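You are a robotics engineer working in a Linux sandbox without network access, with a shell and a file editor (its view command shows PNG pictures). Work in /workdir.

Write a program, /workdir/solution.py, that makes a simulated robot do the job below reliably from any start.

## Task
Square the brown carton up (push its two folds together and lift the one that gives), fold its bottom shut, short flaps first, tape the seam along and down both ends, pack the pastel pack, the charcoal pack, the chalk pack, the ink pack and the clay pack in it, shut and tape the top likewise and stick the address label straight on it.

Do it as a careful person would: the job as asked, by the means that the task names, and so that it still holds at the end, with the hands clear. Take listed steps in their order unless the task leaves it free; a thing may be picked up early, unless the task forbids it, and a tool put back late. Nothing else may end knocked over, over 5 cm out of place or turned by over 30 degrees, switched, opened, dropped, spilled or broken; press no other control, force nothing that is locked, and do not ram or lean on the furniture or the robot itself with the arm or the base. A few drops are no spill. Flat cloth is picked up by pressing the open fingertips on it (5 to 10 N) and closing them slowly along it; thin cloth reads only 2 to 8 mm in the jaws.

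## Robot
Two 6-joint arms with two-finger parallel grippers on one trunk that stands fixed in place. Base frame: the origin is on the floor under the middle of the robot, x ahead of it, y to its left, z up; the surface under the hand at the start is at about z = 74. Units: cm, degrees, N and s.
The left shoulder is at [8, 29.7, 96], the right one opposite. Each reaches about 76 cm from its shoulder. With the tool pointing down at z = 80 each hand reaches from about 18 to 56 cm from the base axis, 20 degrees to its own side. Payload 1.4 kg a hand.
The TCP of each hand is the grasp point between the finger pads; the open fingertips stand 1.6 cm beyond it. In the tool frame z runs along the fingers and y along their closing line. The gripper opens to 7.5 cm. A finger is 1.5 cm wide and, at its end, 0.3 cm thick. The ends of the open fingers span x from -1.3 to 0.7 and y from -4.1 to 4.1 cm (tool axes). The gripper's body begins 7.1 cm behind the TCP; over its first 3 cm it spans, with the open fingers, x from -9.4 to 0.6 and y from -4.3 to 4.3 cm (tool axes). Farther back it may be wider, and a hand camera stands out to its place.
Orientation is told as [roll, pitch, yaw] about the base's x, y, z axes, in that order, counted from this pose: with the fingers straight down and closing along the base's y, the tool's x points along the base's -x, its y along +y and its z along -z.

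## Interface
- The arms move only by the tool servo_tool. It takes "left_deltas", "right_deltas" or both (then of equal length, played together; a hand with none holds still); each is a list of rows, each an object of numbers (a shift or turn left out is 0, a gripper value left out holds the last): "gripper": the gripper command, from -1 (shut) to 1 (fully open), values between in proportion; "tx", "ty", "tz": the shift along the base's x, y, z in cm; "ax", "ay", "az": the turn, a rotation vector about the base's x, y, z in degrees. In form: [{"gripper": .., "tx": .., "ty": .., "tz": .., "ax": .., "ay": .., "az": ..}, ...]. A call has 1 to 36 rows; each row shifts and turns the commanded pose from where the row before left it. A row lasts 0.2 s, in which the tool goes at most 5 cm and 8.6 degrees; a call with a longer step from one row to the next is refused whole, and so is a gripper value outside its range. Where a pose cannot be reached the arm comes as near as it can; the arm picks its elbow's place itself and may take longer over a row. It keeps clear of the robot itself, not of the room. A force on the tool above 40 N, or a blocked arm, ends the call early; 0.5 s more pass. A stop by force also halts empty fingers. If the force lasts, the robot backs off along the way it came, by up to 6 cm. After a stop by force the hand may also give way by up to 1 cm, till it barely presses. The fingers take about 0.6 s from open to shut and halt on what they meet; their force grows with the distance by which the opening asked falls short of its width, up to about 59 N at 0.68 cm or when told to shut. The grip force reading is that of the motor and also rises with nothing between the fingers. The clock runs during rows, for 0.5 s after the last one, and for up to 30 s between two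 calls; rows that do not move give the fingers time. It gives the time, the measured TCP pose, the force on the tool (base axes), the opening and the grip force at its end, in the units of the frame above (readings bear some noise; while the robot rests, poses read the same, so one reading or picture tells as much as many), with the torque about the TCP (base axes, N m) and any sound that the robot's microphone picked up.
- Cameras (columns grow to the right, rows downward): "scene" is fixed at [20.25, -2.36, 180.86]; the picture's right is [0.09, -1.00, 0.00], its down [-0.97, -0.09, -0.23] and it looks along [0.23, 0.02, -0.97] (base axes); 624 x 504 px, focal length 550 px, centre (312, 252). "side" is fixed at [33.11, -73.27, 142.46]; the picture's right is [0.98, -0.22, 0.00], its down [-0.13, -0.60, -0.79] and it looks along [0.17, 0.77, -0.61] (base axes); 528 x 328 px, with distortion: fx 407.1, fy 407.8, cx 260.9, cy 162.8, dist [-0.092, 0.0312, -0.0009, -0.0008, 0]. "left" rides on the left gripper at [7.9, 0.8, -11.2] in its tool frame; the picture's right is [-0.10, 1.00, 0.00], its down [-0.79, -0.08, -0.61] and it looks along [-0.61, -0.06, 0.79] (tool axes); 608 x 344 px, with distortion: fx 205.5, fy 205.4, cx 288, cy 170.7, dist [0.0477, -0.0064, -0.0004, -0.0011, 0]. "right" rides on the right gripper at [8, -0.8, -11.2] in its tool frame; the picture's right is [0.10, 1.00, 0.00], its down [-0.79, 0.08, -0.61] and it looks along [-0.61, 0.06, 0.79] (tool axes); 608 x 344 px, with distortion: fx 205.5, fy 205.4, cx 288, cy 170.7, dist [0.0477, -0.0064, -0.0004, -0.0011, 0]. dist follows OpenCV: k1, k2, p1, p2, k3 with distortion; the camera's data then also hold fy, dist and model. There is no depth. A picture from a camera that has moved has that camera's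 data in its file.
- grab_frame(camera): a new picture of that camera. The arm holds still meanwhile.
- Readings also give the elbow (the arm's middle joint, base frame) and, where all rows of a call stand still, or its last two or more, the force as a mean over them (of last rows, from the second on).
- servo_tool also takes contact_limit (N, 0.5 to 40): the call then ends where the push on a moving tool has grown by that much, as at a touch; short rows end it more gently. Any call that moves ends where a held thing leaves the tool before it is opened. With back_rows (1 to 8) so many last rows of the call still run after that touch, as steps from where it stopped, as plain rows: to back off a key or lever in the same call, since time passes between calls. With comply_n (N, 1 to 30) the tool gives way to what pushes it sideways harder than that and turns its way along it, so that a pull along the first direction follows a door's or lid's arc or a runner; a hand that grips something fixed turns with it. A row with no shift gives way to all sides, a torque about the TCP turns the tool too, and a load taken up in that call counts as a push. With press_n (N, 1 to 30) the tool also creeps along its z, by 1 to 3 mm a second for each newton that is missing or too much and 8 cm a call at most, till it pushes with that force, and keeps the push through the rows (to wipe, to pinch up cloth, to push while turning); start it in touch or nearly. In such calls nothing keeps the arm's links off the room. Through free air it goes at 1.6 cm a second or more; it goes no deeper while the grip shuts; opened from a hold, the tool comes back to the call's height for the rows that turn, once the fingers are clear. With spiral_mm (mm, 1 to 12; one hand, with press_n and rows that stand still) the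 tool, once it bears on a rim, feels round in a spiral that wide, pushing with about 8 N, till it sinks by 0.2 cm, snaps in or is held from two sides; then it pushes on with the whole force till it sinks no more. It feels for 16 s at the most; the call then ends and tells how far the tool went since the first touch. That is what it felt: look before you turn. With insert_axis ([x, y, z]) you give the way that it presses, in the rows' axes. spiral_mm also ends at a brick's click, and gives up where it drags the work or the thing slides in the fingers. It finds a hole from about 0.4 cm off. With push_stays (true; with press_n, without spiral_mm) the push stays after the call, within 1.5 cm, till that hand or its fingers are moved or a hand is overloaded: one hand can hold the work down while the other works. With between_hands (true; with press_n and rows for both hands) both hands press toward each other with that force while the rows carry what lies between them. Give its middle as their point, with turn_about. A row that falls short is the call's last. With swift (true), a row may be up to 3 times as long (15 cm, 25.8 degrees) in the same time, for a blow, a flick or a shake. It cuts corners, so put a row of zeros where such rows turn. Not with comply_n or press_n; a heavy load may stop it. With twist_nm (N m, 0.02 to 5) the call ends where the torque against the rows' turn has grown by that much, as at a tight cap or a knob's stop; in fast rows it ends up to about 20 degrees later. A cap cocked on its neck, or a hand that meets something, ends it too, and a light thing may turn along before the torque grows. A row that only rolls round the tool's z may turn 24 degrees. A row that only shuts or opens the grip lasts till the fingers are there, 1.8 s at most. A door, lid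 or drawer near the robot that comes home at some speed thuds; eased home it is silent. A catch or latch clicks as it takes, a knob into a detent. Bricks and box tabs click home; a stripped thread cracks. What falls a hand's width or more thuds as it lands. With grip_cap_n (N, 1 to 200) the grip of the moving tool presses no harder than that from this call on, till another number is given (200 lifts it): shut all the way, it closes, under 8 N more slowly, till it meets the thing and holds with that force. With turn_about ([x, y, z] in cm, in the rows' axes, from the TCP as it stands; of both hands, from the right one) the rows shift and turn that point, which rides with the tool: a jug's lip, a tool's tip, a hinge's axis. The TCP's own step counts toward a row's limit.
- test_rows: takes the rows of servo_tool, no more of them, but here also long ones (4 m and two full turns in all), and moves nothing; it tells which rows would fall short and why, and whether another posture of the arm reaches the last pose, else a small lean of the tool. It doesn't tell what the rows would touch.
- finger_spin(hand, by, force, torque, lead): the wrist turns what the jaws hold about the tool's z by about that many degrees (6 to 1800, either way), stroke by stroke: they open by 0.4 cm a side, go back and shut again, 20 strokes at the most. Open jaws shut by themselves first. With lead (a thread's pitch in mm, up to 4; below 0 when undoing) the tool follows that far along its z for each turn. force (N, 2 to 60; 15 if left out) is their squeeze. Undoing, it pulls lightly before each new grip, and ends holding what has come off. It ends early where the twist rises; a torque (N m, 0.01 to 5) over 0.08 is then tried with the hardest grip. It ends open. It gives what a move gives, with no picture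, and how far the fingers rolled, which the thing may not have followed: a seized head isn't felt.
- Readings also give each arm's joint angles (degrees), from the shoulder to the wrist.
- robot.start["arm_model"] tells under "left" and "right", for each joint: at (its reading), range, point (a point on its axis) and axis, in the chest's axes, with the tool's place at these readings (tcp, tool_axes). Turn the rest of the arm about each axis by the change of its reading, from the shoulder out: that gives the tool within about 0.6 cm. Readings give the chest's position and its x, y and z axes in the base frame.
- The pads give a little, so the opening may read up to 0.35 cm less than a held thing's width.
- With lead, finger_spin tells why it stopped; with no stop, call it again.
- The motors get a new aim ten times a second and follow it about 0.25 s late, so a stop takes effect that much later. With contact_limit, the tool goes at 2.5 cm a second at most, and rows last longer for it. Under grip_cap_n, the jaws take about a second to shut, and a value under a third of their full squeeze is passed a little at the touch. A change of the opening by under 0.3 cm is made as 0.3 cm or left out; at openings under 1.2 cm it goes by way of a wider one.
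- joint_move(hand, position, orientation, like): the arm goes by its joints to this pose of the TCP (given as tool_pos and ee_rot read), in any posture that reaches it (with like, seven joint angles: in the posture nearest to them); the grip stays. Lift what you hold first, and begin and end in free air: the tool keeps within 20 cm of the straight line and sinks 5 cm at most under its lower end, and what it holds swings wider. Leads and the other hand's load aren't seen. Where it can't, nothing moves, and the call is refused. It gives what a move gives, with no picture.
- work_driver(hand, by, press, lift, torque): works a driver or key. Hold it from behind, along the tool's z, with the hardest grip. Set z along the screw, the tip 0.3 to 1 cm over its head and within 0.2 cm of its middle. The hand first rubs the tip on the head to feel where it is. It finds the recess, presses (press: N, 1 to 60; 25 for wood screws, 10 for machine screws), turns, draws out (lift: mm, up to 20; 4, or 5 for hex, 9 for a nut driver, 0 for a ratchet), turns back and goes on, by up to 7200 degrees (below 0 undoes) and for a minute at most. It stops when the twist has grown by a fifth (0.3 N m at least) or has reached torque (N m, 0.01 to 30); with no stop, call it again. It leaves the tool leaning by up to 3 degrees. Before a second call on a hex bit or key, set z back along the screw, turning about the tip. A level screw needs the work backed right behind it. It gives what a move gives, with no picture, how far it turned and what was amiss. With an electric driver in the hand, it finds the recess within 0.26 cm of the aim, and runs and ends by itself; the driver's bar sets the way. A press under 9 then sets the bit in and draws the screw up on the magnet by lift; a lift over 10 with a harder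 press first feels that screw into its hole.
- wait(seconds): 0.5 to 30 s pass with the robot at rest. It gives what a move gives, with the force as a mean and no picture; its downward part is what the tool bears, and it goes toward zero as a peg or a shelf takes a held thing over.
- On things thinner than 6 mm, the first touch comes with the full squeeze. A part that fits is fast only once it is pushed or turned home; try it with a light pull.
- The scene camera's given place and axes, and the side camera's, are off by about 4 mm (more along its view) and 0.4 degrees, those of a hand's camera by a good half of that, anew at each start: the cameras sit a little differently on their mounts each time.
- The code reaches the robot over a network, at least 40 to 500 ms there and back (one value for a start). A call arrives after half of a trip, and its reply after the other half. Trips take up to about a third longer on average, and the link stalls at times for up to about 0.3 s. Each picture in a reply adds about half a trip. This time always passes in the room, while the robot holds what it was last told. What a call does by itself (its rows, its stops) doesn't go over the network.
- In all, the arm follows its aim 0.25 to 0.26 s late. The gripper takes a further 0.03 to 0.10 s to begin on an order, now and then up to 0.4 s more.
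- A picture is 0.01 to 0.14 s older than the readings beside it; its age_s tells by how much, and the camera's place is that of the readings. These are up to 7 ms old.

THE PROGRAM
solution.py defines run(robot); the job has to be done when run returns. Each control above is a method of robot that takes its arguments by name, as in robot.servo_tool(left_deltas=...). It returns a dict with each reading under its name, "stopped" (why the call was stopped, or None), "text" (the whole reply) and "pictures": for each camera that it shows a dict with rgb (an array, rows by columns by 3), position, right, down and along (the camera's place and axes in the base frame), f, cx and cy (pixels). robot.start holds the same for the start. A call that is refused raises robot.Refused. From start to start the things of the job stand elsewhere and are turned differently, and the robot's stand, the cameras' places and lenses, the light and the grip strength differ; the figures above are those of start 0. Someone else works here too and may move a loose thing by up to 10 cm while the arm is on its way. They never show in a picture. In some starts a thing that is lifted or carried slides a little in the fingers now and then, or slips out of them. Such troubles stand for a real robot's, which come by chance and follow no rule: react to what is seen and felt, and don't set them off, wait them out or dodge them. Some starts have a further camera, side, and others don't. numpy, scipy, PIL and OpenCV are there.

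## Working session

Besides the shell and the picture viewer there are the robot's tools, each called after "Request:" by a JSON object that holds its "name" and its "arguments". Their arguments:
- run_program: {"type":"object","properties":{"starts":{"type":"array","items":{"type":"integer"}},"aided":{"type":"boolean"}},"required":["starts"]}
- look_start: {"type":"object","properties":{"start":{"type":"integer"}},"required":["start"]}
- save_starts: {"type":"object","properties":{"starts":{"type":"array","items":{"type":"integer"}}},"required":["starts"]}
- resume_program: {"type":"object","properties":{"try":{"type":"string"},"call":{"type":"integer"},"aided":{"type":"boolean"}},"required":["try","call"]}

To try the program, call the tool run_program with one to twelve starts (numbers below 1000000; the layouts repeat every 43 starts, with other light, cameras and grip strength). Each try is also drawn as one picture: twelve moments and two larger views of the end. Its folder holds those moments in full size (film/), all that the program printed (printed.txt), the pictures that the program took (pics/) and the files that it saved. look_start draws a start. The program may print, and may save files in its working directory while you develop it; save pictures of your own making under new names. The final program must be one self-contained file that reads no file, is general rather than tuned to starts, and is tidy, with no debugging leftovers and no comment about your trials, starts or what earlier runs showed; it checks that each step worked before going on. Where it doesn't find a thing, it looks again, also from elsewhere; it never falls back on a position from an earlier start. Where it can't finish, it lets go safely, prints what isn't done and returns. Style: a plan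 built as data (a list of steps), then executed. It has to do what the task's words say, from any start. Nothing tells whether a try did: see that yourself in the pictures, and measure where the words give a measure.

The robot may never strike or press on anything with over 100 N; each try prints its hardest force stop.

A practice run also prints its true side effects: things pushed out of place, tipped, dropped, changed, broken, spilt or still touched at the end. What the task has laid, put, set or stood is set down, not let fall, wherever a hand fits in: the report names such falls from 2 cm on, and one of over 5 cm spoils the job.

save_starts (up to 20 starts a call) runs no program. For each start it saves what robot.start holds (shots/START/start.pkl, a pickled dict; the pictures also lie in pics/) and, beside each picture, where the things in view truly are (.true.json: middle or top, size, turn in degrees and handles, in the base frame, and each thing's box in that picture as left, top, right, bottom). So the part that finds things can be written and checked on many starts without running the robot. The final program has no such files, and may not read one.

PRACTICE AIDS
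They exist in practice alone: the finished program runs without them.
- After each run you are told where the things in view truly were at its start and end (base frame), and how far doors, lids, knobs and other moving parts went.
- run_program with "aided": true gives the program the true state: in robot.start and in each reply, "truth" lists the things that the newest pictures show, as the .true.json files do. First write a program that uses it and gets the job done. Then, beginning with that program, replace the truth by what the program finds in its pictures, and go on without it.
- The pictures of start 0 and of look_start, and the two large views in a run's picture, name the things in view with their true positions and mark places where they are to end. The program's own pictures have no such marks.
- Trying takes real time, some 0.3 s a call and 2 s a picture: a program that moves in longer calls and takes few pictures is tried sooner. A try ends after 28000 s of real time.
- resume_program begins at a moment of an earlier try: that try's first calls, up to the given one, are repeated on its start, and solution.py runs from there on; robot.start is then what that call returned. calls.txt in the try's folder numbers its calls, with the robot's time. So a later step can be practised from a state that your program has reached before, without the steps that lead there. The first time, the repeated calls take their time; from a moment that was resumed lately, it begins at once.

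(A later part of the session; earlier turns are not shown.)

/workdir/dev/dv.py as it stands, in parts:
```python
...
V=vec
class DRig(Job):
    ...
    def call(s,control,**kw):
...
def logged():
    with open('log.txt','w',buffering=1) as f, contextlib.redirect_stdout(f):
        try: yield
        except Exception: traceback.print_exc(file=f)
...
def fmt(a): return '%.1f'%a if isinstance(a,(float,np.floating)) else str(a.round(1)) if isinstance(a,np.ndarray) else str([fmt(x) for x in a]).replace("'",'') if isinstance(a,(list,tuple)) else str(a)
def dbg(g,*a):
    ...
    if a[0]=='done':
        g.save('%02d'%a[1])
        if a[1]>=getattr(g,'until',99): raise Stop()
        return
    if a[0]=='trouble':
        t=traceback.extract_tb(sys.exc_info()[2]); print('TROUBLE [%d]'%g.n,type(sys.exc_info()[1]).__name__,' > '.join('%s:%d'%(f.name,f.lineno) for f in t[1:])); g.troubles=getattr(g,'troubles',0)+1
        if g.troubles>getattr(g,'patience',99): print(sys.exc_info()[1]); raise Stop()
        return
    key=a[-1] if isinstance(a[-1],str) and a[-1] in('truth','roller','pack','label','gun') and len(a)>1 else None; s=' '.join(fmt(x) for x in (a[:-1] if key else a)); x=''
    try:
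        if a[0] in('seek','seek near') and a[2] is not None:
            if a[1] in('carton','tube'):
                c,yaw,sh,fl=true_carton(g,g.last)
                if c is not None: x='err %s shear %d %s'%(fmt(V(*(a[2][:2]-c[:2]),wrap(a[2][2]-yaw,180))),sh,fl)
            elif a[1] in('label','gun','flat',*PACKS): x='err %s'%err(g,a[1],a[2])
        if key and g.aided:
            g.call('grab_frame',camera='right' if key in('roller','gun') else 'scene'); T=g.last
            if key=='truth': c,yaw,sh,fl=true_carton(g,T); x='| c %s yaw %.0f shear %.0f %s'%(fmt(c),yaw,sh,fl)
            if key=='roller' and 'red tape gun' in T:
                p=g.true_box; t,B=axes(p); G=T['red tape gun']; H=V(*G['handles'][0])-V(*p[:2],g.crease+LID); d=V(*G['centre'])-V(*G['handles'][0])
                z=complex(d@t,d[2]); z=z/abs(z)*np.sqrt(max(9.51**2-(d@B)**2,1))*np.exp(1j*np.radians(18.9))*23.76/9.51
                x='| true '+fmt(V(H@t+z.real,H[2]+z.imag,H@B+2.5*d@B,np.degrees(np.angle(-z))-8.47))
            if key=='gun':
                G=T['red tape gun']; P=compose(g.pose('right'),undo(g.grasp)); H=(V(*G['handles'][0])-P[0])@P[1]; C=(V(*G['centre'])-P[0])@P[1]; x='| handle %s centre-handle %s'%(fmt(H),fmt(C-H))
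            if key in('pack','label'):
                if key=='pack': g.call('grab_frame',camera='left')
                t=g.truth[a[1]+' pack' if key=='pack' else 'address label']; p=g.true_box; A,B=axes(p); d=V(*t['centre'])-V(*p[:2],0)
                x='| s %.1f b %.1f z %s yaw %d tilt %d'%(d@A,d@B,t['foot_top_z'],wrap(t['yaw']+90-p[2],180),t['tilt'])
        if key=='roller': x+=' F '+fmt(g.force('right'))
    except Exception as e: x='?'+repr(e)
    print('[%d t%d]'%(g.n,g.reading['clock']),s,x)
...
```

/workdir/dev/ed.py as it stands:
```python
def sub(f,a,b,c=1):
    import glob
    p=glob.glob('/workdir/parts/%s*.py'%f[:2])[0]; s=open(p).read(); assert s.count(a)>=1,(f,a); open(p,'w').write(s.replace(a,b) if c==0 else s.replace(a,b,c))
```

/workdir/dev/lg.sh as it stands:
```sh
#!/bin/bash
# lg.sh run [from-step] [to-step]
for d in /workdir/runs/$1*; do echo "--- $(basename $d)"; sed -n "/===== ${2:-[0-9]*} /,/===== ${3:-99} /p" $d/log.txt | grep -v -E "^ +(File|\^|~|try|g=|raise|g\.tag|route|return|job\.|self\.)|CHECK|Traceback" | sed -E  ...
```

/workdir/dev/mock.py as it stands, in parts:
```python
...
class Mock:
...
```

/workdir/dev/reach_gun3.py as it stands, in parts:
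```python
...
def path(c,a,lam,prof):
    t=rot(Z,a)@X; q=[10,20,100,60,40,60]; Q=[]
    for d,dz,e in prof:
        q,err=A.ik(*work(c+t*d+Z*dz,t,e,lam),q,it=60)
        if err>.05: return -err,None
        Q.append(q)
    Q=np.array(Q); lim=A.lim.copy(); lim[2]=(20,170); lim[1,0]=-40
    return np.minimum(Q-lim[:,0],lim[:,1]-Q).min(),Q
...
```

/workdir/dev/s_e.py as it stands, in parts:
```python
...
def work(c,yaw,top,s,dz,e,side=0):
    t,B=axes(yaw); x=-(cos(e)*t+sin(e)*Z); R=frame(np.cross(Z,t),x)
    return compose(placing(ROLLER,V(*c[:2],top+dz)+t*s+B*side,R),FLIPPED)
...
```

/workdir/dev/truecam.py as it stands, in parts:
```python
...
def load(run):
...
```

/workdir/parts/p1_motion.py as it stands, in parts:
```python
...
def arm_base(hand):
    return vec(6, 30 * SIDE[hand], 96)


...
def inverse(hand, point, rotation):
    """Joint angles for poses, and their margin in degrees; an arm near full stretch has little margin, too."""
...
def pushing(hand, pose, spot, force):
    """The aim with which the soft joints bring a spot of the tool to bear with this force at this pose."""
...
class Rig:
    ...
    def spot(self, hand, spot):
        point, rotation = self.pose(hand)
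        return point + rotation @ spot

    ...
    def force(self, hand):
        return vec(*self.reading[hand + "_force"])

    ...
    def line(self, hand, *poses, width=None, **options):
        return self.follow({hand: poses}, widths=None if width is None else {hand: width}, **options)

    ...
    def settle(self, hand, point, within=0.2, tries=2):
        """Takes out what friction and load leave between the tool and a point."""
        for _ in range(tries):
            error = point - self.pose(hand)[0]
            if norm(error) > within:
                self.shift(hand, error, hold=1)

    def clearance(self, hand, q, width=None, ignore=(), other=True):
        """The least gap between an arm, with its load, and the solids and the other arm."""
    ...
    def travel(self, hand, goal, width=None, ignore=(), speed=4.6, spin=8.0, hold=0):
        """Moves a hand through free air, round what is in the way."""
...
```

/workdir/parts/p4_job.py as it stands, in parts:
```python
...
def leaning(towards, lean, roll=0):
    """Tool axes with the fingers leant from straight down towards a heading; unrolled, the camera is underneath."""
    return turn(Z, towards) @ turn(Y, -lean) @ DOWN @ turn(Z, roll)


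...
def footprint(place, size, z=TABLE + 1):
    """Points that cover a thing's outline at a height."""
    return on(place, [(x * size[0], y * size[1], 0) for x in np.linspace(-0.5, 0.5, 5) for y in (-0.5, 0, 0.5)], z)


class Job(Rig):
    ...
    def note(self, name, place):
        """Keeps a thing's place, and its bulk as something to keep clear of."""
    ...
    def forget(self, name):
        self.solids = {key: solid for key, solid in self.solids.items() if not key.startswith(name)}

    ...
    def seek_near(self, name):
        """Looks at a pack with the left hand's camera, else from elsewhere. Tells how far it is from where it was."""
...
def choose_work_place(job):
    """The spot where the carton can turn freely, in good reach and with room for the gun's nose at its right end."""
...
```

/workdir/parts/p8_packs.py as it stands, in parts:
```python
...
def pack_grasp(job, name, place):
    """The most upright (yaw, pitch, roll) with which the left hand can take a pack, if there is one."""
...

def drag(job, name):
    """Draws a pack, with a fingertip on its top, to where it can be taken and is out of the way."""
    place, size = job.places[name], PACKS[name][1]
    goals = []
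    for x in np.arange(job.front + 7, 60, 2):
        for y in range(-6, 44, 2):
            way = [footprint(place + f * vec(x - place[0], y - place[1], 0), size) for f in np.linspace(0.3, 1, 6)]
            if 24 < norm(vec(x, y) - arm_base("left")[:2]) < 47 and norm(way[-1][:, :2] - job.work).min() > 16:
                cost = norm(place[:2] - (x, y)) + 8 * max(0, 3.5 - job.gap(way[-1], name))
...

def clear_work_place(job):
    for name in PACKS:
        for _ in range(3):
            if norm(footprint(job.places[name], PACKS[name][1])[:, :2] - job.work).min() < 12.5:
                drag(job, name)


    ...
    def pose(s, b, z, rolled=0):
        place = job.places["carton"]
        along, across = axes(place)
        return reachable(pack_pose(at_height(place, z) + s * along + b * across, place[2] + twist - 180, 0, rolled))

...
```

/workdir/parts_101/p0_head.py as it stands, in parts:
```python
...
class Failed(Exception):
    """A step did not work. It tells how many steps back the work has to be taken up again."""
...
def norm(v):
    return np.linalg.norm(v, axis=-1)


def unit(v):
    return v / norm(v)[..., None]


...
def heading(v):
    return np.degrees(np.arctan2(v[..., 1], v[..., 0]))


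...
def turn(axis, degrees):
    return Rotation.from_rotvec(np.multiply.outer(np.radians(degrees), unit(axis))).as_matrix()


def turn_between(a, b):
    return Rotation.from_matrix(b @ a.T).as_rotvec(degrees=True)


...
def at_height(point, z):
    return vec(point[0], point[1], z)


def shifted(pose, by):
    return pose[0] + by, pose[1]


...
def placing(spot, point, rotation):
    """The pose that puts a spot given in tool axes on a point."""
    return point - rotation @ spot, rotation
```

```bash
cd /workdir/dev; export OMP_NUM_THREADS=1; python3 - <<'E'
import re
p='/workdir/parts/p8_packs.py'; s=open(p).read()
a=s.index('def drag(job, name):'); b=s.index('def clear_work_place')
new='''def drag_ways(job, name):
    """Shifts that bring a pack to where it can be taken and is out of the way, the best first."""
    place, size, ways = job.places[name], PACKS[name][1], []
    for x in np.arange(job.front + 7, 60, 2):
        for y in range(-6, 44, 2):
            way = vec(x - place[0], y - place[1], 0)
            swept = [footprint(place + f * way, size) for f in np.linspace(0.3, 1, 6)]
            if 24 < norm(vec(x, y) - arm_base("left")[:2]) < 48 and norm(swept[-1][:, :2] - job.work).min() > 16 and norm(way) > 2:
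                cost = norm(way) + 8 * max(0, 3.5 - job.gap(swept[-1], name)) + 12 * max(0, 1 - job.gap(np.vstack(swept), name))
                ways.append((cost, *way))
    return [vec(*way[1:]) for way in sorted(ways)[:80]]


def plan_drag(job, name):
    """The pose with the shut fingertips on the rear of a pack's top, where they do not tip it, and the way to draw it."""
    place, size = job.places[name], PACKS[name][1]
    outward, ways = heading(at_height(place, 0) - arm_base("left")), drag_ways(job, name)
    rotations = np.array([leaning(outward + aside, lean, roll) for lean in (10, 20, 30, 40, 47, 54, 60, 66, 72)
                          for aside in (0, 30, -30, 70) for roll in (0, 90, -90)])
    for gap in (1.5, 0.3):
        for way in ways:
            rear = ((size[:2] / 2 - 0.9) / (abs(unit(way) @ turn(Z, place[2])[:, :2]) + 1e-6)).min()
            heel = at_height(place, TABLE + size[2]) - rear * unit(way)
            points = heel + np.array([3 * Z, *np.linspace(0 * Z, way, 6)])[:, None] - rotations @ TIP
            q, margins = inverse("left", points, np.broadcast_to(rotations, (*points.shape, 3)))
            free = (margins.min(0) > 4) & (job.clearance("left", q, 0, (name, "table"), other=False).min(0) > gap)
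            free &= job.clearance("left", q[1], 0, (name,), other=False) > 0.3
            if free.any() and pack_grasp(job, name, place + way):
                return placing(TIP, heel, rotations[free.argmax()]), way
    raise Failed(f"the {name} pack cannot be drawn near")


def drag(job, name):
    place, (start, way) = job.places[name], plan_drag(job, name)
    job.travel("left", shifted(start, 3 * Z), width=0, hold=1)
    if job.seek_near(name) > 1.5:
        return
    start = shifted(start, (job.places[name] - place) * (1, 1, 0))
    end = shifted(start, way)
    job.line("left", shifted(job.aim["left"], start[0] + 1.5 * Z - job.pose("left")[0]), speed=1, hold=1)
    job.settle("left", start[0] + 1.5 * Z, 0.25, 1)
    lag = (job.aim["left"][0] - job.pose("left")[0]) * (1, 1, 0)
    job.line("left", shifted(start, lag), pushing("left", shifted(start, lag), TIP, -4 * Z), speed=0.6, hold=1)
    dbg(job, "drag", name, place, way, np.degrees(np.arccos(-start[1][2, 2])), turn_between(DOWN, start[1]))
    for f in np.r_[0, 0.07, 0.15, 0.25, 0.5, 0.75, 1]:
        job.line("left", pushing("left", shifted(start, f * way), TIP, 2 * unit(way) * (f > 0) - 4 * Z), speed=1.2, hold=1)
        dbg(job, "dragging", name, job.spot("left", TIP), job.force("left"), "slide")
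    job.line("left", job.pose("left"), shifted(job.pose("left"), 4 * Z), speed=1.5, hold=1)
    job.note(name, place + way)
    job.seek_near(name)


'''
open(p,'w').write(s[:a]+new+s[b:])
p='/workdir/dev/dv.py'; s=open(p).read()
s=s.replace("in('truth','roller','pack','label','gun') and","in('truth','roller','pack','label','gun','slide') and")
s=s.replace("            if key in('pack','label'):","""            if key=='slide':
                g.call('grab_frame',camera='left'); t=g.truth[a[1]+' pack']; x='| %s yaw %d tilt %d'%(fmt(V(*t['centre'])),t['yaw']+90,t['tilt'])
            if key in('pack','label'):""")
open(p,'w').write(s)
E
cat > packstat2.py <<'E'
import dv,time
from mock import *
L=pickle.load(open('layouts.pkl','rb'))
for n in map(int,sys.argv[1:]):
    m=Mock(n); g=dv.Job(m); g.front,so,P=L[n]; g.solids.update(so); g.forget('things')
    for k,p in P.items(): g.note(k,p.copy())
    g.work=dv.choose_work_place(g); g.crease=UPRIGHT; g.note('carton',V(*g.work,90)+V(-1,2,0))
    out=''
    for k in PACKS:
        p=P[k]
        if dv.pack_grasp(g,k,p) is None:
            t=time.time()
            try: s,w=dv.plan_drag(g,k); out+=' %s r%d lean %d way %s gap %.1f %.1fs;'%(k,norm(p[:2]-(6,30)),np.degrees(np.arccos(-s[1][2,2]))+.5,w[:2].astype(int),g.gap(np.vstack([footprint(p+f*w,PACKS[k][1]) for f in np.linspace(.1,1,10)]),k),time.time()-t)
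            except dv.Failed as e: out+=' %s FAIL;'%k
        g.forget(k)
    if out: print(n,out)
E
python3 packstat2.py $(seq 0 39)
```

```text
0  ink r60 lean 40 way [-13   0] gap 3.5 0.1s; clay r61 lean 40 way [-12   7] gap 5.0 0.1s;
1  chalk r59 lean 40 way [-11  27] gap -1.0 5.4s;
4  chalk r52 lean 30 way [-5  0] gap 2.8 0.2s;
5  ink FAIL;
7  chalk r56 lean 20 way [-8  0] gap 5.2 0.2s; clay r57 lean 30 way [-9  5] gap 4.3 0.2s;
9  charcoal r25 lean 20 way [ 0 -2] gap 2.0 0.2s; ink r60 lean 30 way [-12   0] gap 5.0 0.2s; clay r59 lean 40 way [-11   9] gap 3.7 0.2s;
10  chalk r68 lean 72 way [-18  13] gap 2.9 2.7s; ink r62 lean 30 way [-15   0] gap 7.2 0.1s; clay r66 lean 47 way [-19   0] gap 5.6 0.1s;
11  charcoal r56 lean 30 way [-10   3] gap 3.5 0.2s;
12  chalk r61 lean 47 way [-11   9] gap 3.4 0.1s; ink r59 lean 30 way [-12  -6] gap 2.3 0.1s;
13  charcoal r35 lean 20 way [-1 -1] gap 2.7 0.2s; clay r55 lean 30 way [-8  0] gap 5.4 0.2s;
14  ink r58 lean 40 way [-10   0] gap 3.3 0.2s; clay r54 lean 30 way [-6  6] gap 3.7 0.2s;
15  clay r59 lean 40 way [-11   7] gap 2.6 0.2s;
16  clay r68 lean 47 way [-20   5] gap 3.2 0.1s;
17  chalk r60 lean 40 way [-9 14] gap 2.7 0.2s;
19  chalk r56 lean 30 way [-7  8] gap 2.7 0.2s; clay r57 lean 20 way [-9  0] gap 2.3 0.2s;
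20  ink r67 lean 54 way [-18  10] gap 7.8 0.1s; clay r65 lean 40 way [-18  -2] gap 7.4 0.1s;
21  charcoal r58 lean 40 way [-13 -12] gap -0.2 0.2s; chalk r61 lean 47 way [-11  16] gap 3.6 0.2s; clay r55 lean 20 way [-7  0] gap 6.1 0.2s;
22  ink r43 lean 20 way [ 0 -2] gap 2.0 0.2s; clay FAIL;
23  chalk r56 lean 40 way [-28   9] gap -0.7 0.8s;
26  ink r66 lean 54 way [-18   1] gap 4.0 0.1s; clay r69 lean 72 way [-19  13] gap 4.6 0.1s;
27  chalk FAIL;
28  chalk r66 lean 54 way [-26  26] gap 3.9 4.3s; ink r55 lean 40 way [-9 -1] gap 2.9 0.1s; clay r66 lean 54 way [-19   0] gap 3.5 0.1s;
30  pastel r59 lean 40 way [-10  24] gap -1.0 3.6s; ink r33 lean 20 way [ 0 -2] gap 2.5 0.2s;
31  chalk r65 lean 60 way [-17   7] gap 3.4 0.1s; ink r39 lean 30 way [ 0 -2] gap 1.3 0.1s;
32  chalk r52 lean 47 way [-24   6] gap 0.1 0.2s;
33  chalk r61 lean 47 way [-11   7] gap 3.0 0.2s; clay r58 lean 30 way [-12   0] gap 4.6 0.1s;
35  chalk r55 lean 47 way [-7  9] gap 2.1 0.2s; clay r58 lean 40 way [-4 20] gap 3.2 2.5s;
36  chalk FAIL;
37  charcoal r19 lean 40 way [ 5 -1] gap 2.1 0.2s; chalk FAIL;
38  charcoal r35 lean 20 way [ 0 -3] gap 0.9 0.2s;
39  chalk r51 lean 20 way [-3  8] gap 2.9 0.2s; ink r57 lean 40 way [-10   0] gap 8.1 0.2s; clay r63 lean 47 way [-11  17] gap 3.1 0.2s;
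```

```bash
cd /workdir/dev; export OMP_NUM_THREADS=1; python3 - <<'E'
from ed import sub
sub('p8','''def drag_ways(job, name):
    """Shifts that bring a pack to where it can be taken and is out of the way, the best first."""
    place, size, ways = job.places[name], PACKS[name][1], []
    for x in np.arange(job.front + 7, 60, 2):
        for y in range(-6, 44, 2):
            way = vec(x - place[0], y - place[1], 0)
            swept = [footprint(place + f * way, size) for f in np.linspace(0.3, 1, 6)]
            if 24 < norm(vec(x, y) - arm_base("left")[:2]) < 48 and norm(swept[-1][:, :2] - job.work).min() > 16 and norm(way) > 2:
                cost = norm(way) + 8 * max(0, 3.5 - job.gap(swept[-1], name)) + 12 * max(0, 1 - job.gap(np.vstack(swept), name))
                ways.append((cost, *way))
    return [vec(*way[1:]) for way in sorted(ways)[:80]]
''','''def drag_ways(job, name, near):
    """Shifts that bring a pack out of the way, and into easy reach if it has to come near; the best first."""
    place, size, ways = job.places[name], PACKS[name][1], []
    for x in np.arange(job.front + 7, 70, 2):
        for y in range(12, 44, 2):
            way, reach = vec(x - place[0], y - place[1], 0), norm(vec(x, y) - arm_base("left")[:2])
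            if 24 < reach < (51 if near else 64) and norm(way) > 2 and norm(footprint(place + way, size)[:, :2] - job.work).min() > 16:
                swept = [footprint(place + f * way, size) for f in np.linspace(0.2, 1, 7)]
                cost = norm(way) + 0.7 * max(0, reach - 47) + 8 * max(0, 3 - job.gap(swept[-1], name))
                ways.append((cost + 12 * max(0, 1 - job.gap(np.vstack(swept), name)), *way))
    return [vec(*way[1:]) for way in sorted(ways)[:80]]
''')
sub('p8','def plan_drag(job, name):','def plan_drag(job, name, near):')
sub('p8','drag_ways(job, name)\n','drag_ways(job, name, near)\n')
sub('p8','if free.any() and pack_grasp(job, name, place + way):','if free.any() and (not near or pack_grasp(job, name, place + way)):')
sub('p8','''def drag(job, name):
    place, (start, way) = job.places[name], plan_drag(job, name)''','''def drag(job, name, near=True):
    place, (start, way) = job.places[name], plan_drag(job, name, near)''')
sub('p8','''def clear_work_place(job):
    for name in PACKS:
        for _ in range(3):
            if norm(footprint(job.places[name], PACKS[name][1])[:, :2] - job.work).min() < 12.5:
                drag(job, name)''','''def clear_work_place(job):
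    """Draws aside the packs that lie where the carton is to stand, or behind that."""
    for name in PACKS:
        for _ in range(3):
            if job.places[name][1] < job.work[1] + 9.5 or norm(footprint(job.places[name], PACKS[name][1])[:, :2] - job.work).min() < 12.5:
                drag(job, name, near=False)''')
E
cat > packstat2.py <<'E'
import dv,time
from mock import *
L=pickle.load(open('layouts.pkl','rb'))
def rep(g,k,near):
    p=g.places[k]; t=time.time()
    try:
        s,w=dv.plan_drag(g,k,near); o=' %s%s r%d l%d %s>%s g%.1f%s;'%('' if near else 'EARLY ',k,norm(p[:2]-(6,30)),np.degrees(np.arccos(-s[1][2,2]))+.5,p[:2].astype(int),(p+w)[:2].astype(int),g.gap(np.vstack([footprint(p+f*w,PACKS[k][1]) for f in np.linspace(.1,1,10)]),k),' %.0fs'%(time.time()-t)*(time.time()-t>1)); g.note(k,p+w); return o
    except dv.Failed as e: return ' %s FAIL;'%k
for n in map(int,sys.argv[1:]):
    m=Mock(n); g=dv.Job(m); g.front,so,P=L[n]; g.solids.update(so); g.forget('things')
    for k,p in P.items(): g.note(k,p.copy())
    g.work=dv.choose_work_place(g); out=''
    for k in PACKS:
        if P[k][1]<g.work[1]+9.5 or norm(footprint(P[k],PACKS[k][1])[:,:2]-g.work).min()<12.5: out+=rep(g,k,False)
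    g.crease=UPRIGHT; g.note('carton',V(*g.work,90)+V(-1,2,0))
    for k in PACKS:
        if dv.pack_grasp(g,k,g.places[k]) is None: out+=rep(g,k,True)
        g.forget(k)
    if out: print(n,out)
E
python3 packstat2.py $(seq 0 19) > /tmp/a & python3 packstat2.py $(seq 20 39) >/tmp/b; wait; cat /tmp/a /tmp/b | sed -E 's/ +/ /g'
```

```text
0 ink r60 l30 [65 21]>[56 24] g3.7; clay r61 l47 [65 12]>[54 16] g3.5;
1 EARLY chalk r59 l30 [58 2]>[57 12] g3.8;
4 chalk r52 l20 [58 35]>[54 34] g3.3;
5 EARLY ink r52 l10 [53 7]>[57 12] g1.8;
7 chalk r56 l20 [62 28]>[55 28] g5.1; clay r57 l30 [61 14]>[53 18] g3.7;
9 charcoal r25 l20 [29 38]>[29 36] g2.0; ink r60 l30 [66 26]>[55 26] g4.8; clay r59 l40 [62 10]>[55 18] g5.1;
10 EARLY chalk r68 l47 [70 8]>[68 16] g0.2; chalk r63 l47 [68 16]>[42 22] g-0.3; ink r62 l30 [67 23]>[56 24] g7.0; clay r66 l47 [72 36]>[56 36] g5.2;
11 charcoal r56 l20 [62 36]>[55 36] g4.0;
12 chalk r61 l47 [64 12]>[54 20] g3.2; ink r59 l30 [65 30]>[54 24] g2.8;
13 charcoal r35 l20 [39 39]>[38 38] g2.7; clay r55 l30 [61 36]>[56 36] g5.0;
14 ink r58 l40 [63 35]>[55 34] g3.1; clay r54 l30 [57 13]>[53 18] g3.6;
15 clay r59 l47 [63 12]>[53 18] g2.4;
16 clay r68 l47 [74 21]>[55 22] g3.0;
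17 EARLY chalk r60 l30 [61 5]>[57 12] g3.8; chalk r54 l30 [57 12]>[51 20] g2.9;
19 chalk r56 l30 [59 11]>[53 18] g3.2; clay r57 l20 [63 25]>[55 26] g2.1;
20 ink r67 l66 [71 13]>[55 18] g5.3; clay r65 l40 [71 38]>[55 36] g7.4;
21 EARLY chalk r61 l30 [62 6]>[57 12] g5.1; charcoal r58 l40 [63 44]>[49 32] g-0.2; clay r55 l20 [61 30]>[55 30] g5.9;
22 EARLY clay r52 l10 [52 4]>[59 12] g2.1; ink r43 l20 [48 38]>[47 36] g2.0;
23 chalk r56 l40 [60 14]>[54 16] g0.9;
26 EARLY clay r69 l60 [72 8]>[66 12] g0.2; ink r66 l54 [71 18]>[54 20] g1.9; clay r63 l54 [66 12]>[54 20] g4.0;
27 EARLY chalk r59 l30 [56 0]>[57 12] g4.7;
28 EARLY chalk r66 l47 [68 7]>[66 12] g2.9; chalk r62 l54 [66 12]>[54 18] g3.3; ink r55 l40 [61 37]>[56 36] g2.9; clay r66 l54 [71 19]>[56 22] g6.8;
30 EARLY pastel r59 l20 [59 5]>[63 12] g0.4; pastel FAIL; ink r33 l20 [38 38]>[37 36] g2.5;
31 chalk r65 l60 [68 10]>[55 18] g5.3; ink r39 l30 [44 40]>[43 38] g1.3;
32 chalk r52 l10 [56 15]>[55 20] g0.9;
33 chalk r61 l47 [63 10]>[53 16] g3.1; clay r58 l30 [64 23]>[55 24] g4.2;
35 EARLY clay r58 l40 [57 1]>[41 32] g-1.0 3s; chalk r55 l47 [58 10]>[53 18] g1.9;
36 EARLY chalk r58 l30 [56 0]>[42 24] g-0.2;
37 EARLY chalk r51 l10 [46 -1]>[52 18] g3.8; charcoal r19 l40 [23 39]>[28 38] g2.1; chalk r48 l40 [52 18]>[28 20] g-0.2;
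38 charcoal r35 l20 [40 37]>[40 34] g0.9;
39 EARLY clay r63 l30 [63 2]>[65 16] g1.1; chalk r51 l20 [55 13]>[51 20] g2.8; ink r57 l40 [63 33]>[55 34] g8.1; clay r61 l40 [65 16]>[55 20] g5.7;
```

```bash
cd /workdir/dev; export OMP_NUM_THREADS=1; python3 - <<'E'
from ed import sub
sub('p8','''                swept = [footprint(place + f * way, size) for f in np.linspace(0.2, 1, 7)]
                cost = norm(way) + 0.7 * max(0, reach - 47) + 8 * max(0, 3 - job.gap(swept[-1], name))
                ways.append((cost + 12 * max(0, 1 - job.gap(np.vstack(swept), name)), *way))
''','''                swept = [footprint(place + f * way, size) for f in np.linspace(0.2, 1, 7)]
                on_way, at_end = job.gap(np.vstack(swept), name), job.gap(swept[-1], name)
                if at_end > 0.5:
                    ways.append((norm(way) + 0.7 * max(0, reach - 47) + 8 * max(0, 3 - at_end) + 12 * max(0, 1 - on_way), *way))
''')
E
python3 packstat2.py 30 35 36 10 37
cat > /workdir/solution.py <<'E'
import sys; sys.path.insert(0,'/workdir/dev'); from dv import *
def run(robot):
  with logged():
    g=DRig(robot); go(g,0,1,patience=0)
    clear_work_place(g)
    for k in ('ink','clay'):
        if pack_grasp(g,k,g.places[k]) is None: drag(g,k)
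E
```

```text
30  EARLY pastel r59 l20 [59  5]>[63 12] g0.4; pastel FAIL; ink r33 l20 [38 38]>[37 36] g2.5;
35  EARLY clay r58 l40 [57  1]>[41 32] g-1.0 2s; chalk r55 l47 [58 10]>[53 18] g1.9;
36  EARLY chalk r58 l30 [56  0]>[42 24] g-0.2;
10  EARLY chalk r68 l54 [70  8]>[54 36] g-1.0; ink r62 l30 [67 23]>[56 24] g7.0; clay r66 l47 [72 36]>[56 36] g5.2;
37  EARLY chalk r51 l10 [46 -1]>[52 18] g3.8; charcoal r19 l40 [23 39]>[28 38] g2.1; chalk r48 l40 [52 18]>[28 20] g-0.2;
```

Request:
{"name": "run_program", "arguments": {"starts": [10,39,5], "aided": true}}

```text
start 10: the program ran to its end; ended at 167 s after 136 calls; force stops 0; side effects: none; picture: runs/108_start10/film.png
truly, at the start (base frame, cm): pastel pack middle [45.5, 27.9, 75.2], turned -41.0 degrees; brown carton inside top [46.0, 10.5, 81.8], turned -90.0 degrees; charcoal pack middle [39.3, 36.5, 75.1], turned 92.0 degrees; chalk pack middle [70.9, 8.3, 75.4], turned -44.0 degrees; ink pack middle [67.8, 23.8, 76.0], turned 157.0 degrees; clay pack middle [72.0, 36.3, 75.2], turned 91.0 degrees; address label middle [74.5, -16.0, 81.5], turned -90.0 degrees; brown carton back bottom flap middle [41.6, -4.5, 75.1], turned to 0.0 degrees (shut 90.0, open 0.0); brown carton right bottom flap middle [42.0, -8.0, 74.4], turned to -0.0 degrees (shut 90.0, open 0.0); brown carton back wall middle [50.5, -4.5, 75.1], turned to 178.0 degrees (shut 90.0, open 0.0); brown carton right wall middle [50.5, -8.0, 74.4], turned to 2.0 degrees (shut 90.0, open 0.0); brown carton front bottom flap middle [41.6, 10.5, 74.2], turned to 0.0 degrees (shut 90.0, open 0.0); brown carton left bottom flap middle [42.0, 14.0, 74.8], turned to 0.0 degrees (shut 90.0, open 0.0); red tape gun middle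 [52.4, -24.6, 76.9], turned 2.0 degrees; brown carton right top flap middle [59.0, -8.0, 74.4], turned to -0.0 degrees (shut 90.0, open 0.0); brown carton back top flap middle [59.4, -4.5, 75.1], turned to 0.0 degrees (shut 90.0, open 0.0)
truly, at the end (base frame, cm): pastel pack middle [42.6, 28.2, 75.2], turned -46.0 degrees; brown carton inside top [44.3, 12.5, 81.8], turned -69.0 degrees; charcoal pack middle [37.9, 36.8, 75.1], turned 89.0 degrees; chalk pack middle [66.2, 17.4, 75.4], turned -52.0 degrees; ink pack middle [45.4, 36.0, 76.0], turned 164.0 degrees; clay pack middle [71.2, 36.4, 75.2], turned 90.0 degrees; address label middle [74.5, -16.0, 81.5], turned -90.0 degrees; brown carton left top flap middle [55.1, 20.4, 74.8], turned to 0.4 degrees (shut 90.0, open 0.0); brown carton left wall middle [47.2, 17.4, 74.8], turned to 2.0 degrees (shut 90.0, open 0.0); brown carton front top flap middle [56.8, 17.3, 74.2], turned to -0.0 degrees (shut 90.0, open 0.0); brown carton left bottom flap middle [39.3, 14.4, 74.8], turned to 0.0 degrees (shut 90.0, open 0.0); brown carton front bottom flap middle [40.2, 11.0, 74.2], turned to 0.0 degrees (shut 90.0, open 0.0); brown carton back top flap middle [62.1, 3.3, 75.1], turned to 0.0 degrees (shut 90.0, open 0.0); brown carton back wall middle [53.8, 0.1, 75.1], turned to 178.0 degrees (shut 90.0, open 0.0); brown carton right top flap middle [63.0, -0.1, 74.4], turned to -0.0 degrees (shut 90.0, open 0.0); brown carton right wall middle [55.1, -3.2, 74.4], turned to 2.0 degrees (shut 90.0, open 0.0)
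truly, parts that move: brown carton back bottom flap turns from 90 (shut) to 0 (open) degrees: 0 at the start, 0 to 0 on the way, 0 at the end; brown carton right bottom flap turns from 90 (shut) to 0 (open) degrees: -0 at the start, -0 to -0 on the way, -0 at the end; brown carton back wall turns from 90 (shut) to 0 (open) degrees: 178 at the start, 178 to 178 on the way, 178 at the end; brown carton right wall turns from 90 (shut) to 0 (open) degrees: 2 at the start, 2 to 2 on the way, 2 at the end; brown carton front bottom flap turns from 90 (shut) to 0 (open) degrees: 0 at the start, 0 to 0 on the way, 0 at the end; brown carton left bottom flap turns from 90 (shut) to 0 (open) degrees: 0 at the start, 0 to 0 on the way, 0 at the end; brown carton right top flap turns from 90 (shut) to 0 (open) degrees: -0 at the start, -0 to -0 on the way, -0 at the end; brown carton back top flap turns from 90 (shut) to 0 (open) degrees: 0 at the start, 0 to 0 on the way, 0 at the end

start 39: the program ran to its end; ended at 110 s after 105 calls; force stops 0; side effects: none; picture: runs/108_start39/film.png
truly, at the start (base frame, cm): brown carton middle [33.1, 3.2, 74.2], turned -80.0 degrees; pastel pack middle [41.2, 26.0, 75.2], turned -178.0 degrees; brown carton inside top [28.7, 2.5, 81.8], turned -80.0 degrees; charcoal pack middle [30.7, 37.0, 75.1], turned 94.0 degrees; chalk pack middle [55.1, 13.8, 75.4], turned -60.0 degrees; ink pack middle [63.8, 33.4, 76.0], turned -92.0 degrees; clay pack middle [63.3, 2.5, 75.2], turned -75.0 degrees; address label middle [68.5, -21.7, 81.5], turned -100.0 degrees; brown carton front bottom flap middle [24.3, 1.8, 74.2], turned to 0.0 degrees (shut 90.0, open 0.0); brown carton left bottom flap middle [24.1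, 5.3, 74.8], turned to 0.0 degrees (shut 90.0, open 0.0); brown carton back bottom flap middle [26.8, -13.0, 75.1], turned to 0.0 degrees (shut 90.0, open 0.0); brown carton left wall middle [32.5, 6.7, 74.8], turned to 2.0 degrees (shut 90.0, open 0.0); brown carton back wall middle [35.6, -11.5, 75.1], turned to 178.0 degrees (shut 90.0, open 0.0); brown carton right bottom flap middle [27.8, -16.4, 74.4], turned to -0.0 degrees (shut 90.0, open 0.0); brown carton right wall middle [36.2, -15.0, 74.4], turned to 2.0 degrees (shut 90.0, open 0.0); brown carton front top flap middle [41.8, 4.7, 74.2], turned to 0.0 degrees (shut 90.0, open 0.0)
truly, at the end (base frame, cm): brown carton middle [33.1, 3.2, 74.2], turned -80.0 degrees; pastel pack middle [41.2, 26.0, 75.2], turned -178.0 degrees; brown carton inside top [28.7, 2.5, 81.8], turned -80.0 degrees; charcoal pack middle [30.7, 37.0, 75.1], turned 94.0 degrees; chalk pack middle [55.1, 13.8, 75.4], turned -60.0 degrees; ink pack middle [57.1, 33.4, 76.0], turned -92.0 degrees; clay pack middle [57.1, 25.3, 75.2], turned -73.0 degrees; address label middle [68.5, -21.7, 81.5], turned -100.0 degrees; brown carton left top flap middle [40.9, 8.1, 74.8], turned to 0.0 degrees (shut 90.0, open 0.0); brown carton front top flap middle [41.8, 4.7, 74.2], turned to 0.0 degrees (shut 90.0, open 0.0); brown carton left wall middle [32.5, 6.7, 74.8], turned to 2.0 degrees (shut 90.0, open 0.0); carton leaflet middle [83.4, 10.4, 87.3], turned -102.0 degrees; brown carton back top flap middle [44.3, -10.1, 75.1], turned to 0.0 degrees (shut 90.0, open 0.0); brown carton left bottom flap middle [24.1, 5.3, 74.8], turned to 0.0 degrees (shut 90.0, open 0.0); brown carton front bottom flap middle [24.3, 1.8, 74.2], turned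 to 0.0 degrees (shut 90.0, open 0.0); brown carton right top flap middle [44.5, -13.6, 74.4], turned to -0.0 degrees (shut 90.0, open 0.0)
truly, parts that move: brown carton front bottom flap turns from 90 (shut) to 0 (open) degrees: 0 at the start, 0 to 0 on the way, 0 at the end; brown carton left bottom flap turns from 90 (shut) to 0 (open) degrees: 0 at the start, 0 to 0 on the way, 0 at the end; brown carton back bottom flap turns from 90 (shut) to 0 (open) degrees: 0 at the start, 0 to 0 on the way, 0 at the end; brown carton left wall turns from 90 (shut) to 0 (open) degrees: 2 at the start, 2 to 2 on the way, 2 at the end; brown carton back wall turns from 90 (shut) to 0 (open) degrees: 178 at the start, 178 to 178 on the way, 178 at the end; brown carton right bottom flap turns from 90 (shut) to 0 (open) degrees: -0 at the start, -0 to -0 on the way, -0 at the end; brown carton right wall turns from 90 (shut) to 0 (open) degrees: 2 at the start, 2 to 2 on the way, 2 at the end; brown carton front top flap turns from 90 (shut) to 0 (open) degrees: 0 at the start, 0 to 0 on the way, 0 at the end

start 5: the program ran to its end; ended at 110 s after 76 calls; force stops 0; side effects: none; picture: runs/108_start5/film.png
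truly, at the start (base frame, cm): brown carton middle [35.5, 5.5, 74.2], turned -90.0 degrees; pastel pack middle [22.7, 23.6, 75.2], turned -171.0 degrees; brown carton inside top [31.0, 5.5, 81.8], turned -90.0 degrees; charcoal pack middle [30.0, 22.8, 75.1], turned 177.0 degrees; chalk pack middle [53.2, 28.9, 75.4], turned 109.0 degrees; ink pack middle [53.1, 7.2, 76.0], turned 50.0 degrees; clay pack middle [53.0, 19.8, 75.2], turned 100.0 degrees; address label middle [59.5, -21.0, 81.5], turned -90.0 degrees; brown carton back wall middle [35.5, -9.5, 75.1], turned to 178.0 degrees (shut 90.0, open 0.0); brown carton back bottom flap middle [26.6, -9.5, 75.1], turned to 0.0 degrees (shut 90.0, open 0.0); brown carton right wall middle [35.5, -13.0, 74.4], turned to 2.0 degrees (shut 90.0, open 0.0); brown carton right bottom flap middle [27.0, -13.0, 74.4], turned to -0.0 degrees (shut 90.0, open 0.0); brown carton back top flap middle [44.4, -9.5, 75.1], turned to 0.0 degrees (shut 90.0, open 0.0); brown carton right top flap middle [44.0, -13.0, 74.4], turned to -0.0 degrees (shut 90.0, open 0.0); brown carton front bottom flap middle [26.6, 5.5, 74.2], turned to 0.0 degrees (shut 90.0, open 0.0); brown carton left wall middle [35.5, 9.0, 74.8], turned to 2.0 degrees (shut 90.0, open 0.0)
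truly, at the end (base frame, cm): brown carton middle [35.5, 5.5, 74.2], turned -90.0 degrees; pastel pack middle [22.7, 23.6, 75.2], turned -171.0 degrees; brown carton inside top [31.0, 5.5, 81.8], turned -90.0 degrees; charcoal pack middle [30.0, 22.8, 75.1], turned 177.0 degrees; chalk pack middle [53.2, 28.9, 75.4], turned 109.0 degrees; ink pack middle [56.4, 12.6, 76.0], turned 53.0 degrees; clay pack middle [43.9, 21.6, 75.2], turned 101.0 degrees; address label middle [59.5, -21.0, 81.5], turned -90.0 degrees; brown carton left top flap middle [44.0, 9.0, 74.8], turned to 0.0 degrees (shut 90.0, open 0.0); brown carton left wall middle [35.5, 9.0, 74.8], turned to 2.0 degrees (shut 90.0, open 0.0); brown carton front top flap middle [44.4, 5.5, 74.2], turned to 0.0 degrees (shut 90.0, open 0.0); brown carton left bottom flap middle [27.0, 9.0, 74.8], turned to 0.0 degrees (shut 90.0, open 0.0); brown carton front bottom flap middle [26.6, 5.5, 74.2], turned to 0.0 degrees (shut 90.0, open 0.0); carton leaflet middle [73.9, 12.0, 87.3], turned -90.0 degrees; brown carton back top flap middle [44.4, -9.5, 75.1], turned to 0.0 degrees (shut 90.0, open 0.0); brown carton back wall middle [35.5, -9.5, 75.1], turned to 178.0 degrees (shut 90.0, open 0.0)
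truly, parts that move: brown carton back wall turns from 90 (shut) to 0 (open) degrees: 178 at the start, 178 to 178 on the way, 178 at the end; brown carton back bottom flap turns from 90 (shut) to 0 (open) degrees: 0 at the start, 0 to 0 on the way, 0 at the end; brown carton right wall turns from 90 (shut) to 0 (open) degrees: 2 at the start, 2 to 2 on the way, 2 at the end; brown carton right bottom flap turns from 90 (shut) to 0 (open) degrees: -0 at the start, -0 to -0 on the way, -0 at the end; brown carton back top flap turns from 90 (shut) to 0 (open) degrees: 0 at the start, 0 to 0 on the way, 0 at the end; brown carton right top flap turns from 90 (shut) to 0 (open) degrees: -0 at the start, -0 to -0 on the way, -0 at the end; brown carton front bottom flap turns from 90 (shut) to 0 (open) degrees: 0 at the start, 0 to 0 on the way, 0 at the end; brown carton left wall turns from 90 (shut) to 0 (open) degrees: 2 at the start, 2 to 2 on the way, 2 at the end
```

```bash
cd /workdir; W=130 dev/lg.sh 108 1 | grep -v -E "errors|seek flat"
```

```text
--- 108_start10
===== 1 learn where the left hand is
[23 t46] seek near chalk [71.7 8.9 46.5] err [0.8 0.6 0.5]
[26 t52] drag chalk [70.9 8.4 46.7] [-11. 21.6 0. ] 47.0 [31.8 -44.1 -101.5] 
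[29 t54] dragging chalk [71.9 7.4 76.4] [-0.9 0.5 4.4] | [70.9 8.3 75.4] yaw 46 tilt 0
[32 t56] dragging chalk [71.9 8.9 76.4] [3.8 -2.6 4.7] | [70.9 8.5 75.4] yaw 46 tilt 0
[35 t58] dragging chalk [71.1 10.6 76.4] [3.2 -2.7 4.8] | [70.7 8.8 75.4] yaw 46 tilt 0
[38 t60] dragging chalk [67.8 14.4 73.7] [0.3 0.6 5.1] | [70.4 9.4 75.4] yaw 45 tilt 0
[41 t63] dragging chalk [65.6 17.7 73.8] [2.9 -3.2 1. ] | [70.4 9.4 75.4] yaw 45 tilt 0
[44 t66] dragging chalk [62.5 23.4 73.8] [3.1 -3. 1.2] | [70.4 9.4 75.4] yaw 45 tilt 0
[47 t68] dragging chalk [59.9 28.6 73.8] [3.4 -2.6 1.1] | [70.4 9.4 75.4] yaw 45 tilt 0
[49 t71] seek near chalk None 
[50 t71] seek chalk [70.3 9.5 44.1] err [-0.1 0.1 -0.9]
[53 t82] seek near chalk [70.6 8.5 45. ] err [0.2 -0.9 0. ]
[56 t89] drag chalk [70.3 9.5 44.1] [-14.4 26.5 0. ] 54.0 [-38.5 -47.8 93.8] 
[59 t90] dragging chalk [70.8 7.2 76.4] [-3.5 2.8 5.1] | [70.4 9.4 75.4] yaw 45 tilt 0
[62 t92] dragging chalk [70.7 8.4 76.4] [3.5 -3.3 3.7] | [70.2 9.8 75.4] yaw 47 tilt 0
[65 t95] dragging chalk [69.6 10.6 76.4] [4. -3.4 3.4] | [69.3 11.9 75.4] yaw 47 tilt 0
[68 t97] dragging chalk [68.1 13.5 76.4] [3.4 -3.2 3.1] | [68. 14.5 75.4] yaw 47 tilt 0
[71 t100] dragging chalk [62.3 21.8 73.7] [-1.4 0.8 3.6] | [66.2 17.4 75.4] yaw 38 tilt 0
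[74 t103] dragging chalk [59. 26.9 73.8] [2.8 -3.3 -0.6] | [66.2 17.4 75.4] yaw 38 tilt 0
[77 t106] dragging chalk [55.3 33.3 73.9] [2.8 -1.6 0.3] | [66.2 17.4 75.4] yaw 38 tilt 0
[79 t109] seek near chalk None 
[80 t109] seek chalk [66.2 17.5 38. ] err [0. 0.1 -0. ]
[82 t114] seek near ink [68. 24.7 251.5] err [0.1 -0.5 -1.5]
[85 t120] drag ink [67.8 24. 246.3] [-11.9 10. 0. ] 30.0 [-24.3 -22.1 82.4] 
[88 t121] dragging ink [67.9 24.1 77.5] [-5.7 0.4 3.1] | [67.9 25.2 76. ] yaw 253 tilt 0
[91 t124] dragging ink [67.9 24.3 77.4] [4.6 -2.2 6.2] | [67.9 25.2 76. ] yaw 253 tilt 0
[94 t126] dragging ink [67.4 25. 77.4] [4.8 -1.8 4.7] | [67.4 25.9 76. ] yaw 253 tilt 0
[97 t128] dragging ink [66.3 26.1 77.5] [4.4 -1.9 4.7] | [66.4 27. 76. ] yaw 253 tilt 0
[100 t130] dragging ink [63.2 28.8 77.5] [4.4 -1. 4.8] | [63.3 29.7 76. ] yaw 254 tilt 0
[103 t133] dragging ink [60.2 31.5 77.5] [4.5 -1. 4. ] | [60.4 32.4 76. ] yaw 254 tilt 0
[106 t135] dragging ink [57.4 33.9 77.5] [3.9 -1. 4.6] | [57.7 34.8 76. ] yaw 254 tilt 0
[108 t138] seek near ink [57.6 33.9 302.9] err [-0.1 -0.9 48.9]
[110 t141] seek near clay [72.1 35.4 180.6] err [0.1 -0.9 -0.4]
[112 t147] drag clay [72.2 36.5 181.1] [-20.3 3.5 0. ] 47.0 [-35.3 -39. 89.7] 
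[115 t148] dragging clay [74.5 35.2 75.9] [1.2 0.6 3.5] | [72. 36.3 75.2] yaw 181 tilt 0
[118 t150] dragging clay [73.6 35.4 75.9] [4.4 -0.1 3.9] | [72. 36.3 75.2] yaw 181 tilt 0
[121 t152] dragging clay [72. 35.5 75.9] [4.9 -0.3 3.2] | [71.8 36.3 75.2] yaw 180 tilt 0
[124 t154] dragging clay [70. 35.8 75.9] [4.3 -0.1 4.2] | [71.5 36.4 75.2] yaw 180 tilt 0
[127 t157] dragging clay [63.7 36.6 74.4] [4.1 -1. 3.6] | [71.2 36.4 75.2] yaw 180 tilt 0
[130 t160] dragging clay [58.6 37.5 74.4] [2.9 0.6 2.7] | [71.2 36.4 75.2] yaw 180 tilt 0
[133 t162] dragging clay [53.7 37.1 74.4] [4.4 -0.8 1.6] | [71.2 36.4 75.2] yaw 180 tilt 0
[135 t165] seek near clay None 
[136 t165] seek clay [71.4 36.6 182.1] err [0.2 0.2 2.1]
--- 108_start39
===== 1 learn where the left hand is
[23 t42] seek near clay [63.2 2.1 374.5] err [-0.1 -0.4 -0.5]
[26 t48] drag clay [63.7 2.5 18.5] [1.9 15.5 0. ] 40.0 [25.3 -40.1 -110.1] 
[29 t49] dragging clay [62.9 0.7 76.9] [-1.1 0.5 5. ] | [63.3 2.5 75.2] yaw 15 tilt 0
[32 t51] dragging clay [63.2 1.2 76.8] [-0.5 -3.3 6.8] | [63.4 2.5 75.2] yaw 15 tilt 0
[35 t52] dragging clay [63.8 2.3 76.9] [3. -4.2 5.8] | [64. 3.5 75.2] yaw 15 tilt 0
[38 t54] dragging clay [64.1 4. 76.8] [2. -5. 4.7] | [64.3 5.2 75.2] yaw 16 tilt 0
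[41 t56] dragging clay [64.6 7.7 76.8] [2.6 -3.7 4.1] | [64.8 8.9 75.2] yaw 16 tilt 0
[44 t58] dragging clay [65.1 11.8 76.7] [3.6 -3.7 4.2] | [65.3 12.8 75.2] yaw 16 tilt 0
[47 t60] dragging clay [65.5 15.6 76.7] [1.2 -3.1 4.4] | [65.8 16.6 75.2] yaw 16 tilt 0
[49 t62] seek near clay [65.6 16.4 376.1] err [-0.2 -0.2 0.1]
[51 t68] seek near ink [63.7 34.2 358.5] err [-0.1 0.8 0.5]
[54 t73] drag ink [64. 33.9 1.7] [-8.5 0.1 0. ] 40.0 [1.3 -40. 3.7] 
[57 t74] dragging ink [65.5 34.1 78.4] [-5. -0.7 6.3] | [63.8 33.4 76. ] yaw -2 tilt 0
[60 t76] dragging ink [65.5 34.2 78.4] [2.4 -0.4 6.4] | [63.8 33.4 76. ] yaw -2 tilt 0
[63 t77] dragging ink [65.4 34.2 78.5] [4.8 0.1 5.9] | [63.8 33.4 76. ] yaw -2 tilt 0
[66 t78] dragging ink [64.9 34.1 78.5] [4.9 0.3 6.2] | [63.3 33.4 76. ] yaw -2 tilt 0
[69 t80] dragging ink [62.8 34.1 78.4] [4.8 -0.7 6.1] | [61.3 33.3 76. ] yaw -2 tilt 0
[72 t82] dragging ink [60.6 34.1 78.4] [4.2 0.4 5.4] | [59.2 33.4 76. ] yaw -2 tilt 0
[75 t83] dragging ink [58.5 34.1 78.4] [4.8 -0.5 5.2] | [57.1 33.4 76. ] yaw -2 tilt 0
[77 t86] seek near ink [57.2 34.1 -1.4] err [0.1 0.7 0.6]
[79 t90] seek near clay [65.4 16.3 375.5] err [-0.4 -0.3 -0.5]
[82 t95] drag clay [65.6 16.4 376.1] [-10.1 9.6 0. ] 30.0 [21.4 -26.8 -100.2] 
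[85 t96] dragging clay [65.9 15.4 76.7] [-6.7 2.3 5.3] | [65.8 16.6 75.2] yaw 16 tilt 0
[88 t98] dragging clay [66. 15.7 76.7] [2.5 -2.1 6.3] | [65.8 16.6 75.2] yaw 16 tilt 0
[91 t100] dragging clay [65.8 15.9 76.7] [4.5 -3.8 5.2] | [65.7 16.7 75.2] yaw 16 tilt 0
[94 t101] dragging clay [64.8 17. 76.7] [5.2 -3.1 5.2] | [64.6 17.8 75.2] yaw 16 tilt 0
[97 t103] dragging clay [62.3 19.4 76.6] [3.8 -2.4 5.7] | [62.2 20.2 75.2] yaw 16 tilt 0
[100 t105] dragging clay [59.8 21.9 76.6] [3.3 -2.9 4.9] | [59.7 22.6 75.2] yaw 17 tilt 0
[103 t107] dragging clay [57.1 24.5 76.5] [3.5 -2.9 4.3] | [57.1 25.3 75.2] yaw 17 tilt 0
[105 t109] seek near clay [56.9 25.3 16.7] err [-0.2 0. -0.3]
--- 108_start5
===== 1 learn where the left hand is
[23 t48] seek near ink [54.4 6.7 139.8] err [1.3 -0.5 -0.2]
[25 t53] drag ink [53.8 6.8 139.3] [3.5 5.2 0. ] 10.0 [6.3 -10.1 -115.5] 
[28 t55] dragging ink [53.7 5.3 78.1] [2.2 -1.3 7. ] | [53.1 7.2 76. ] yaw 140 tilt 0
[31 t57] dragging ink [53.9 5.5 78.1] [0.4 -4.2 7.2] | [53.1 7.2 76. ] yaw 140 tilt 0
[34 t60] dragging ink [54.2 5.9 78.1] [0.6 -2. 4.8] | [53.5 7.7 76. ] yaw 140 tilt 0
[37 t62] dragging ink [54.7 7. 78.1] [-0.3 -2.5 3.4] | [53.9 8.6 76. ] yaw 141 tilt 0
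[40 t65] dragging ink [55.5 8.6 78.1] [-3.4 -1.3 2.7] | [54.7 10.1 76. ] yaw 142 tilt 0
[43 t68] dragging ink [56.4 10. 78.1] [-4.3 1.1 2.3] | [55.5 11.3 76. ] yaw 142 tilt 0
[46 t71] dragging ink [57.3 11.3 78.1] [-4.9 1. 2.8] | [56.4 12.6 76. ] yaw 143 tilt 0
[48 t74] seek near ink [57.6 12.1 142.4] err [1.2 -0.5 -0.6]
[50 t82] seek near clay [53.5 19.4 190.3] err [0.5 -0.4 0.3]
[53 t88] drag clay [53.9 19.5 190.3] [-10.5 2.5 0. ] 10.0 [-8.4 -6.8 77.4] 
[56 t89] dragging clay [55.6 19. 76.3] [-4. -0.1 2.6] | [53. 19.8 75.2] yaw 190 tilt 0
[59 t92] dragging clay [55.5 19.1 76.3] [4.9 -0.3 6.8] | [53. 19.8 75.2] yaw 190 tilt 0
[62 t94] dragging clay [55.5 19.1 76.3] [4.5 -1.2 5.5] | [53. 19.8 75.2] yaw 190 tilt 0
[65 t97] dragging clay [54.2 19.3 76.3] [5.1 -0.8 4.6] | [51.7 20. 75.2] yaw 190 tilt 0
[68 t99] dragging clay [51.5 19.7 76.3] [4.5 -1.5 5.2] | [49.1 20.3 75.2] yaw 190 tilt 0
[71 t102] dragging clay [48.7 20.3 76.3] [4.3 -1. 3.9] | [46.4 21. 75.2] yaw 190 tilt 0
[74 t105] dragging clay [46.2 20.9 76.3] [3.9 -1.7 5.3] | [43.9 21.6 75.2] yaw 191 tilt 0
[76 t109] seek near clay [44.2 21. 190.5] err [0.3 -0.6 -0.5]
```

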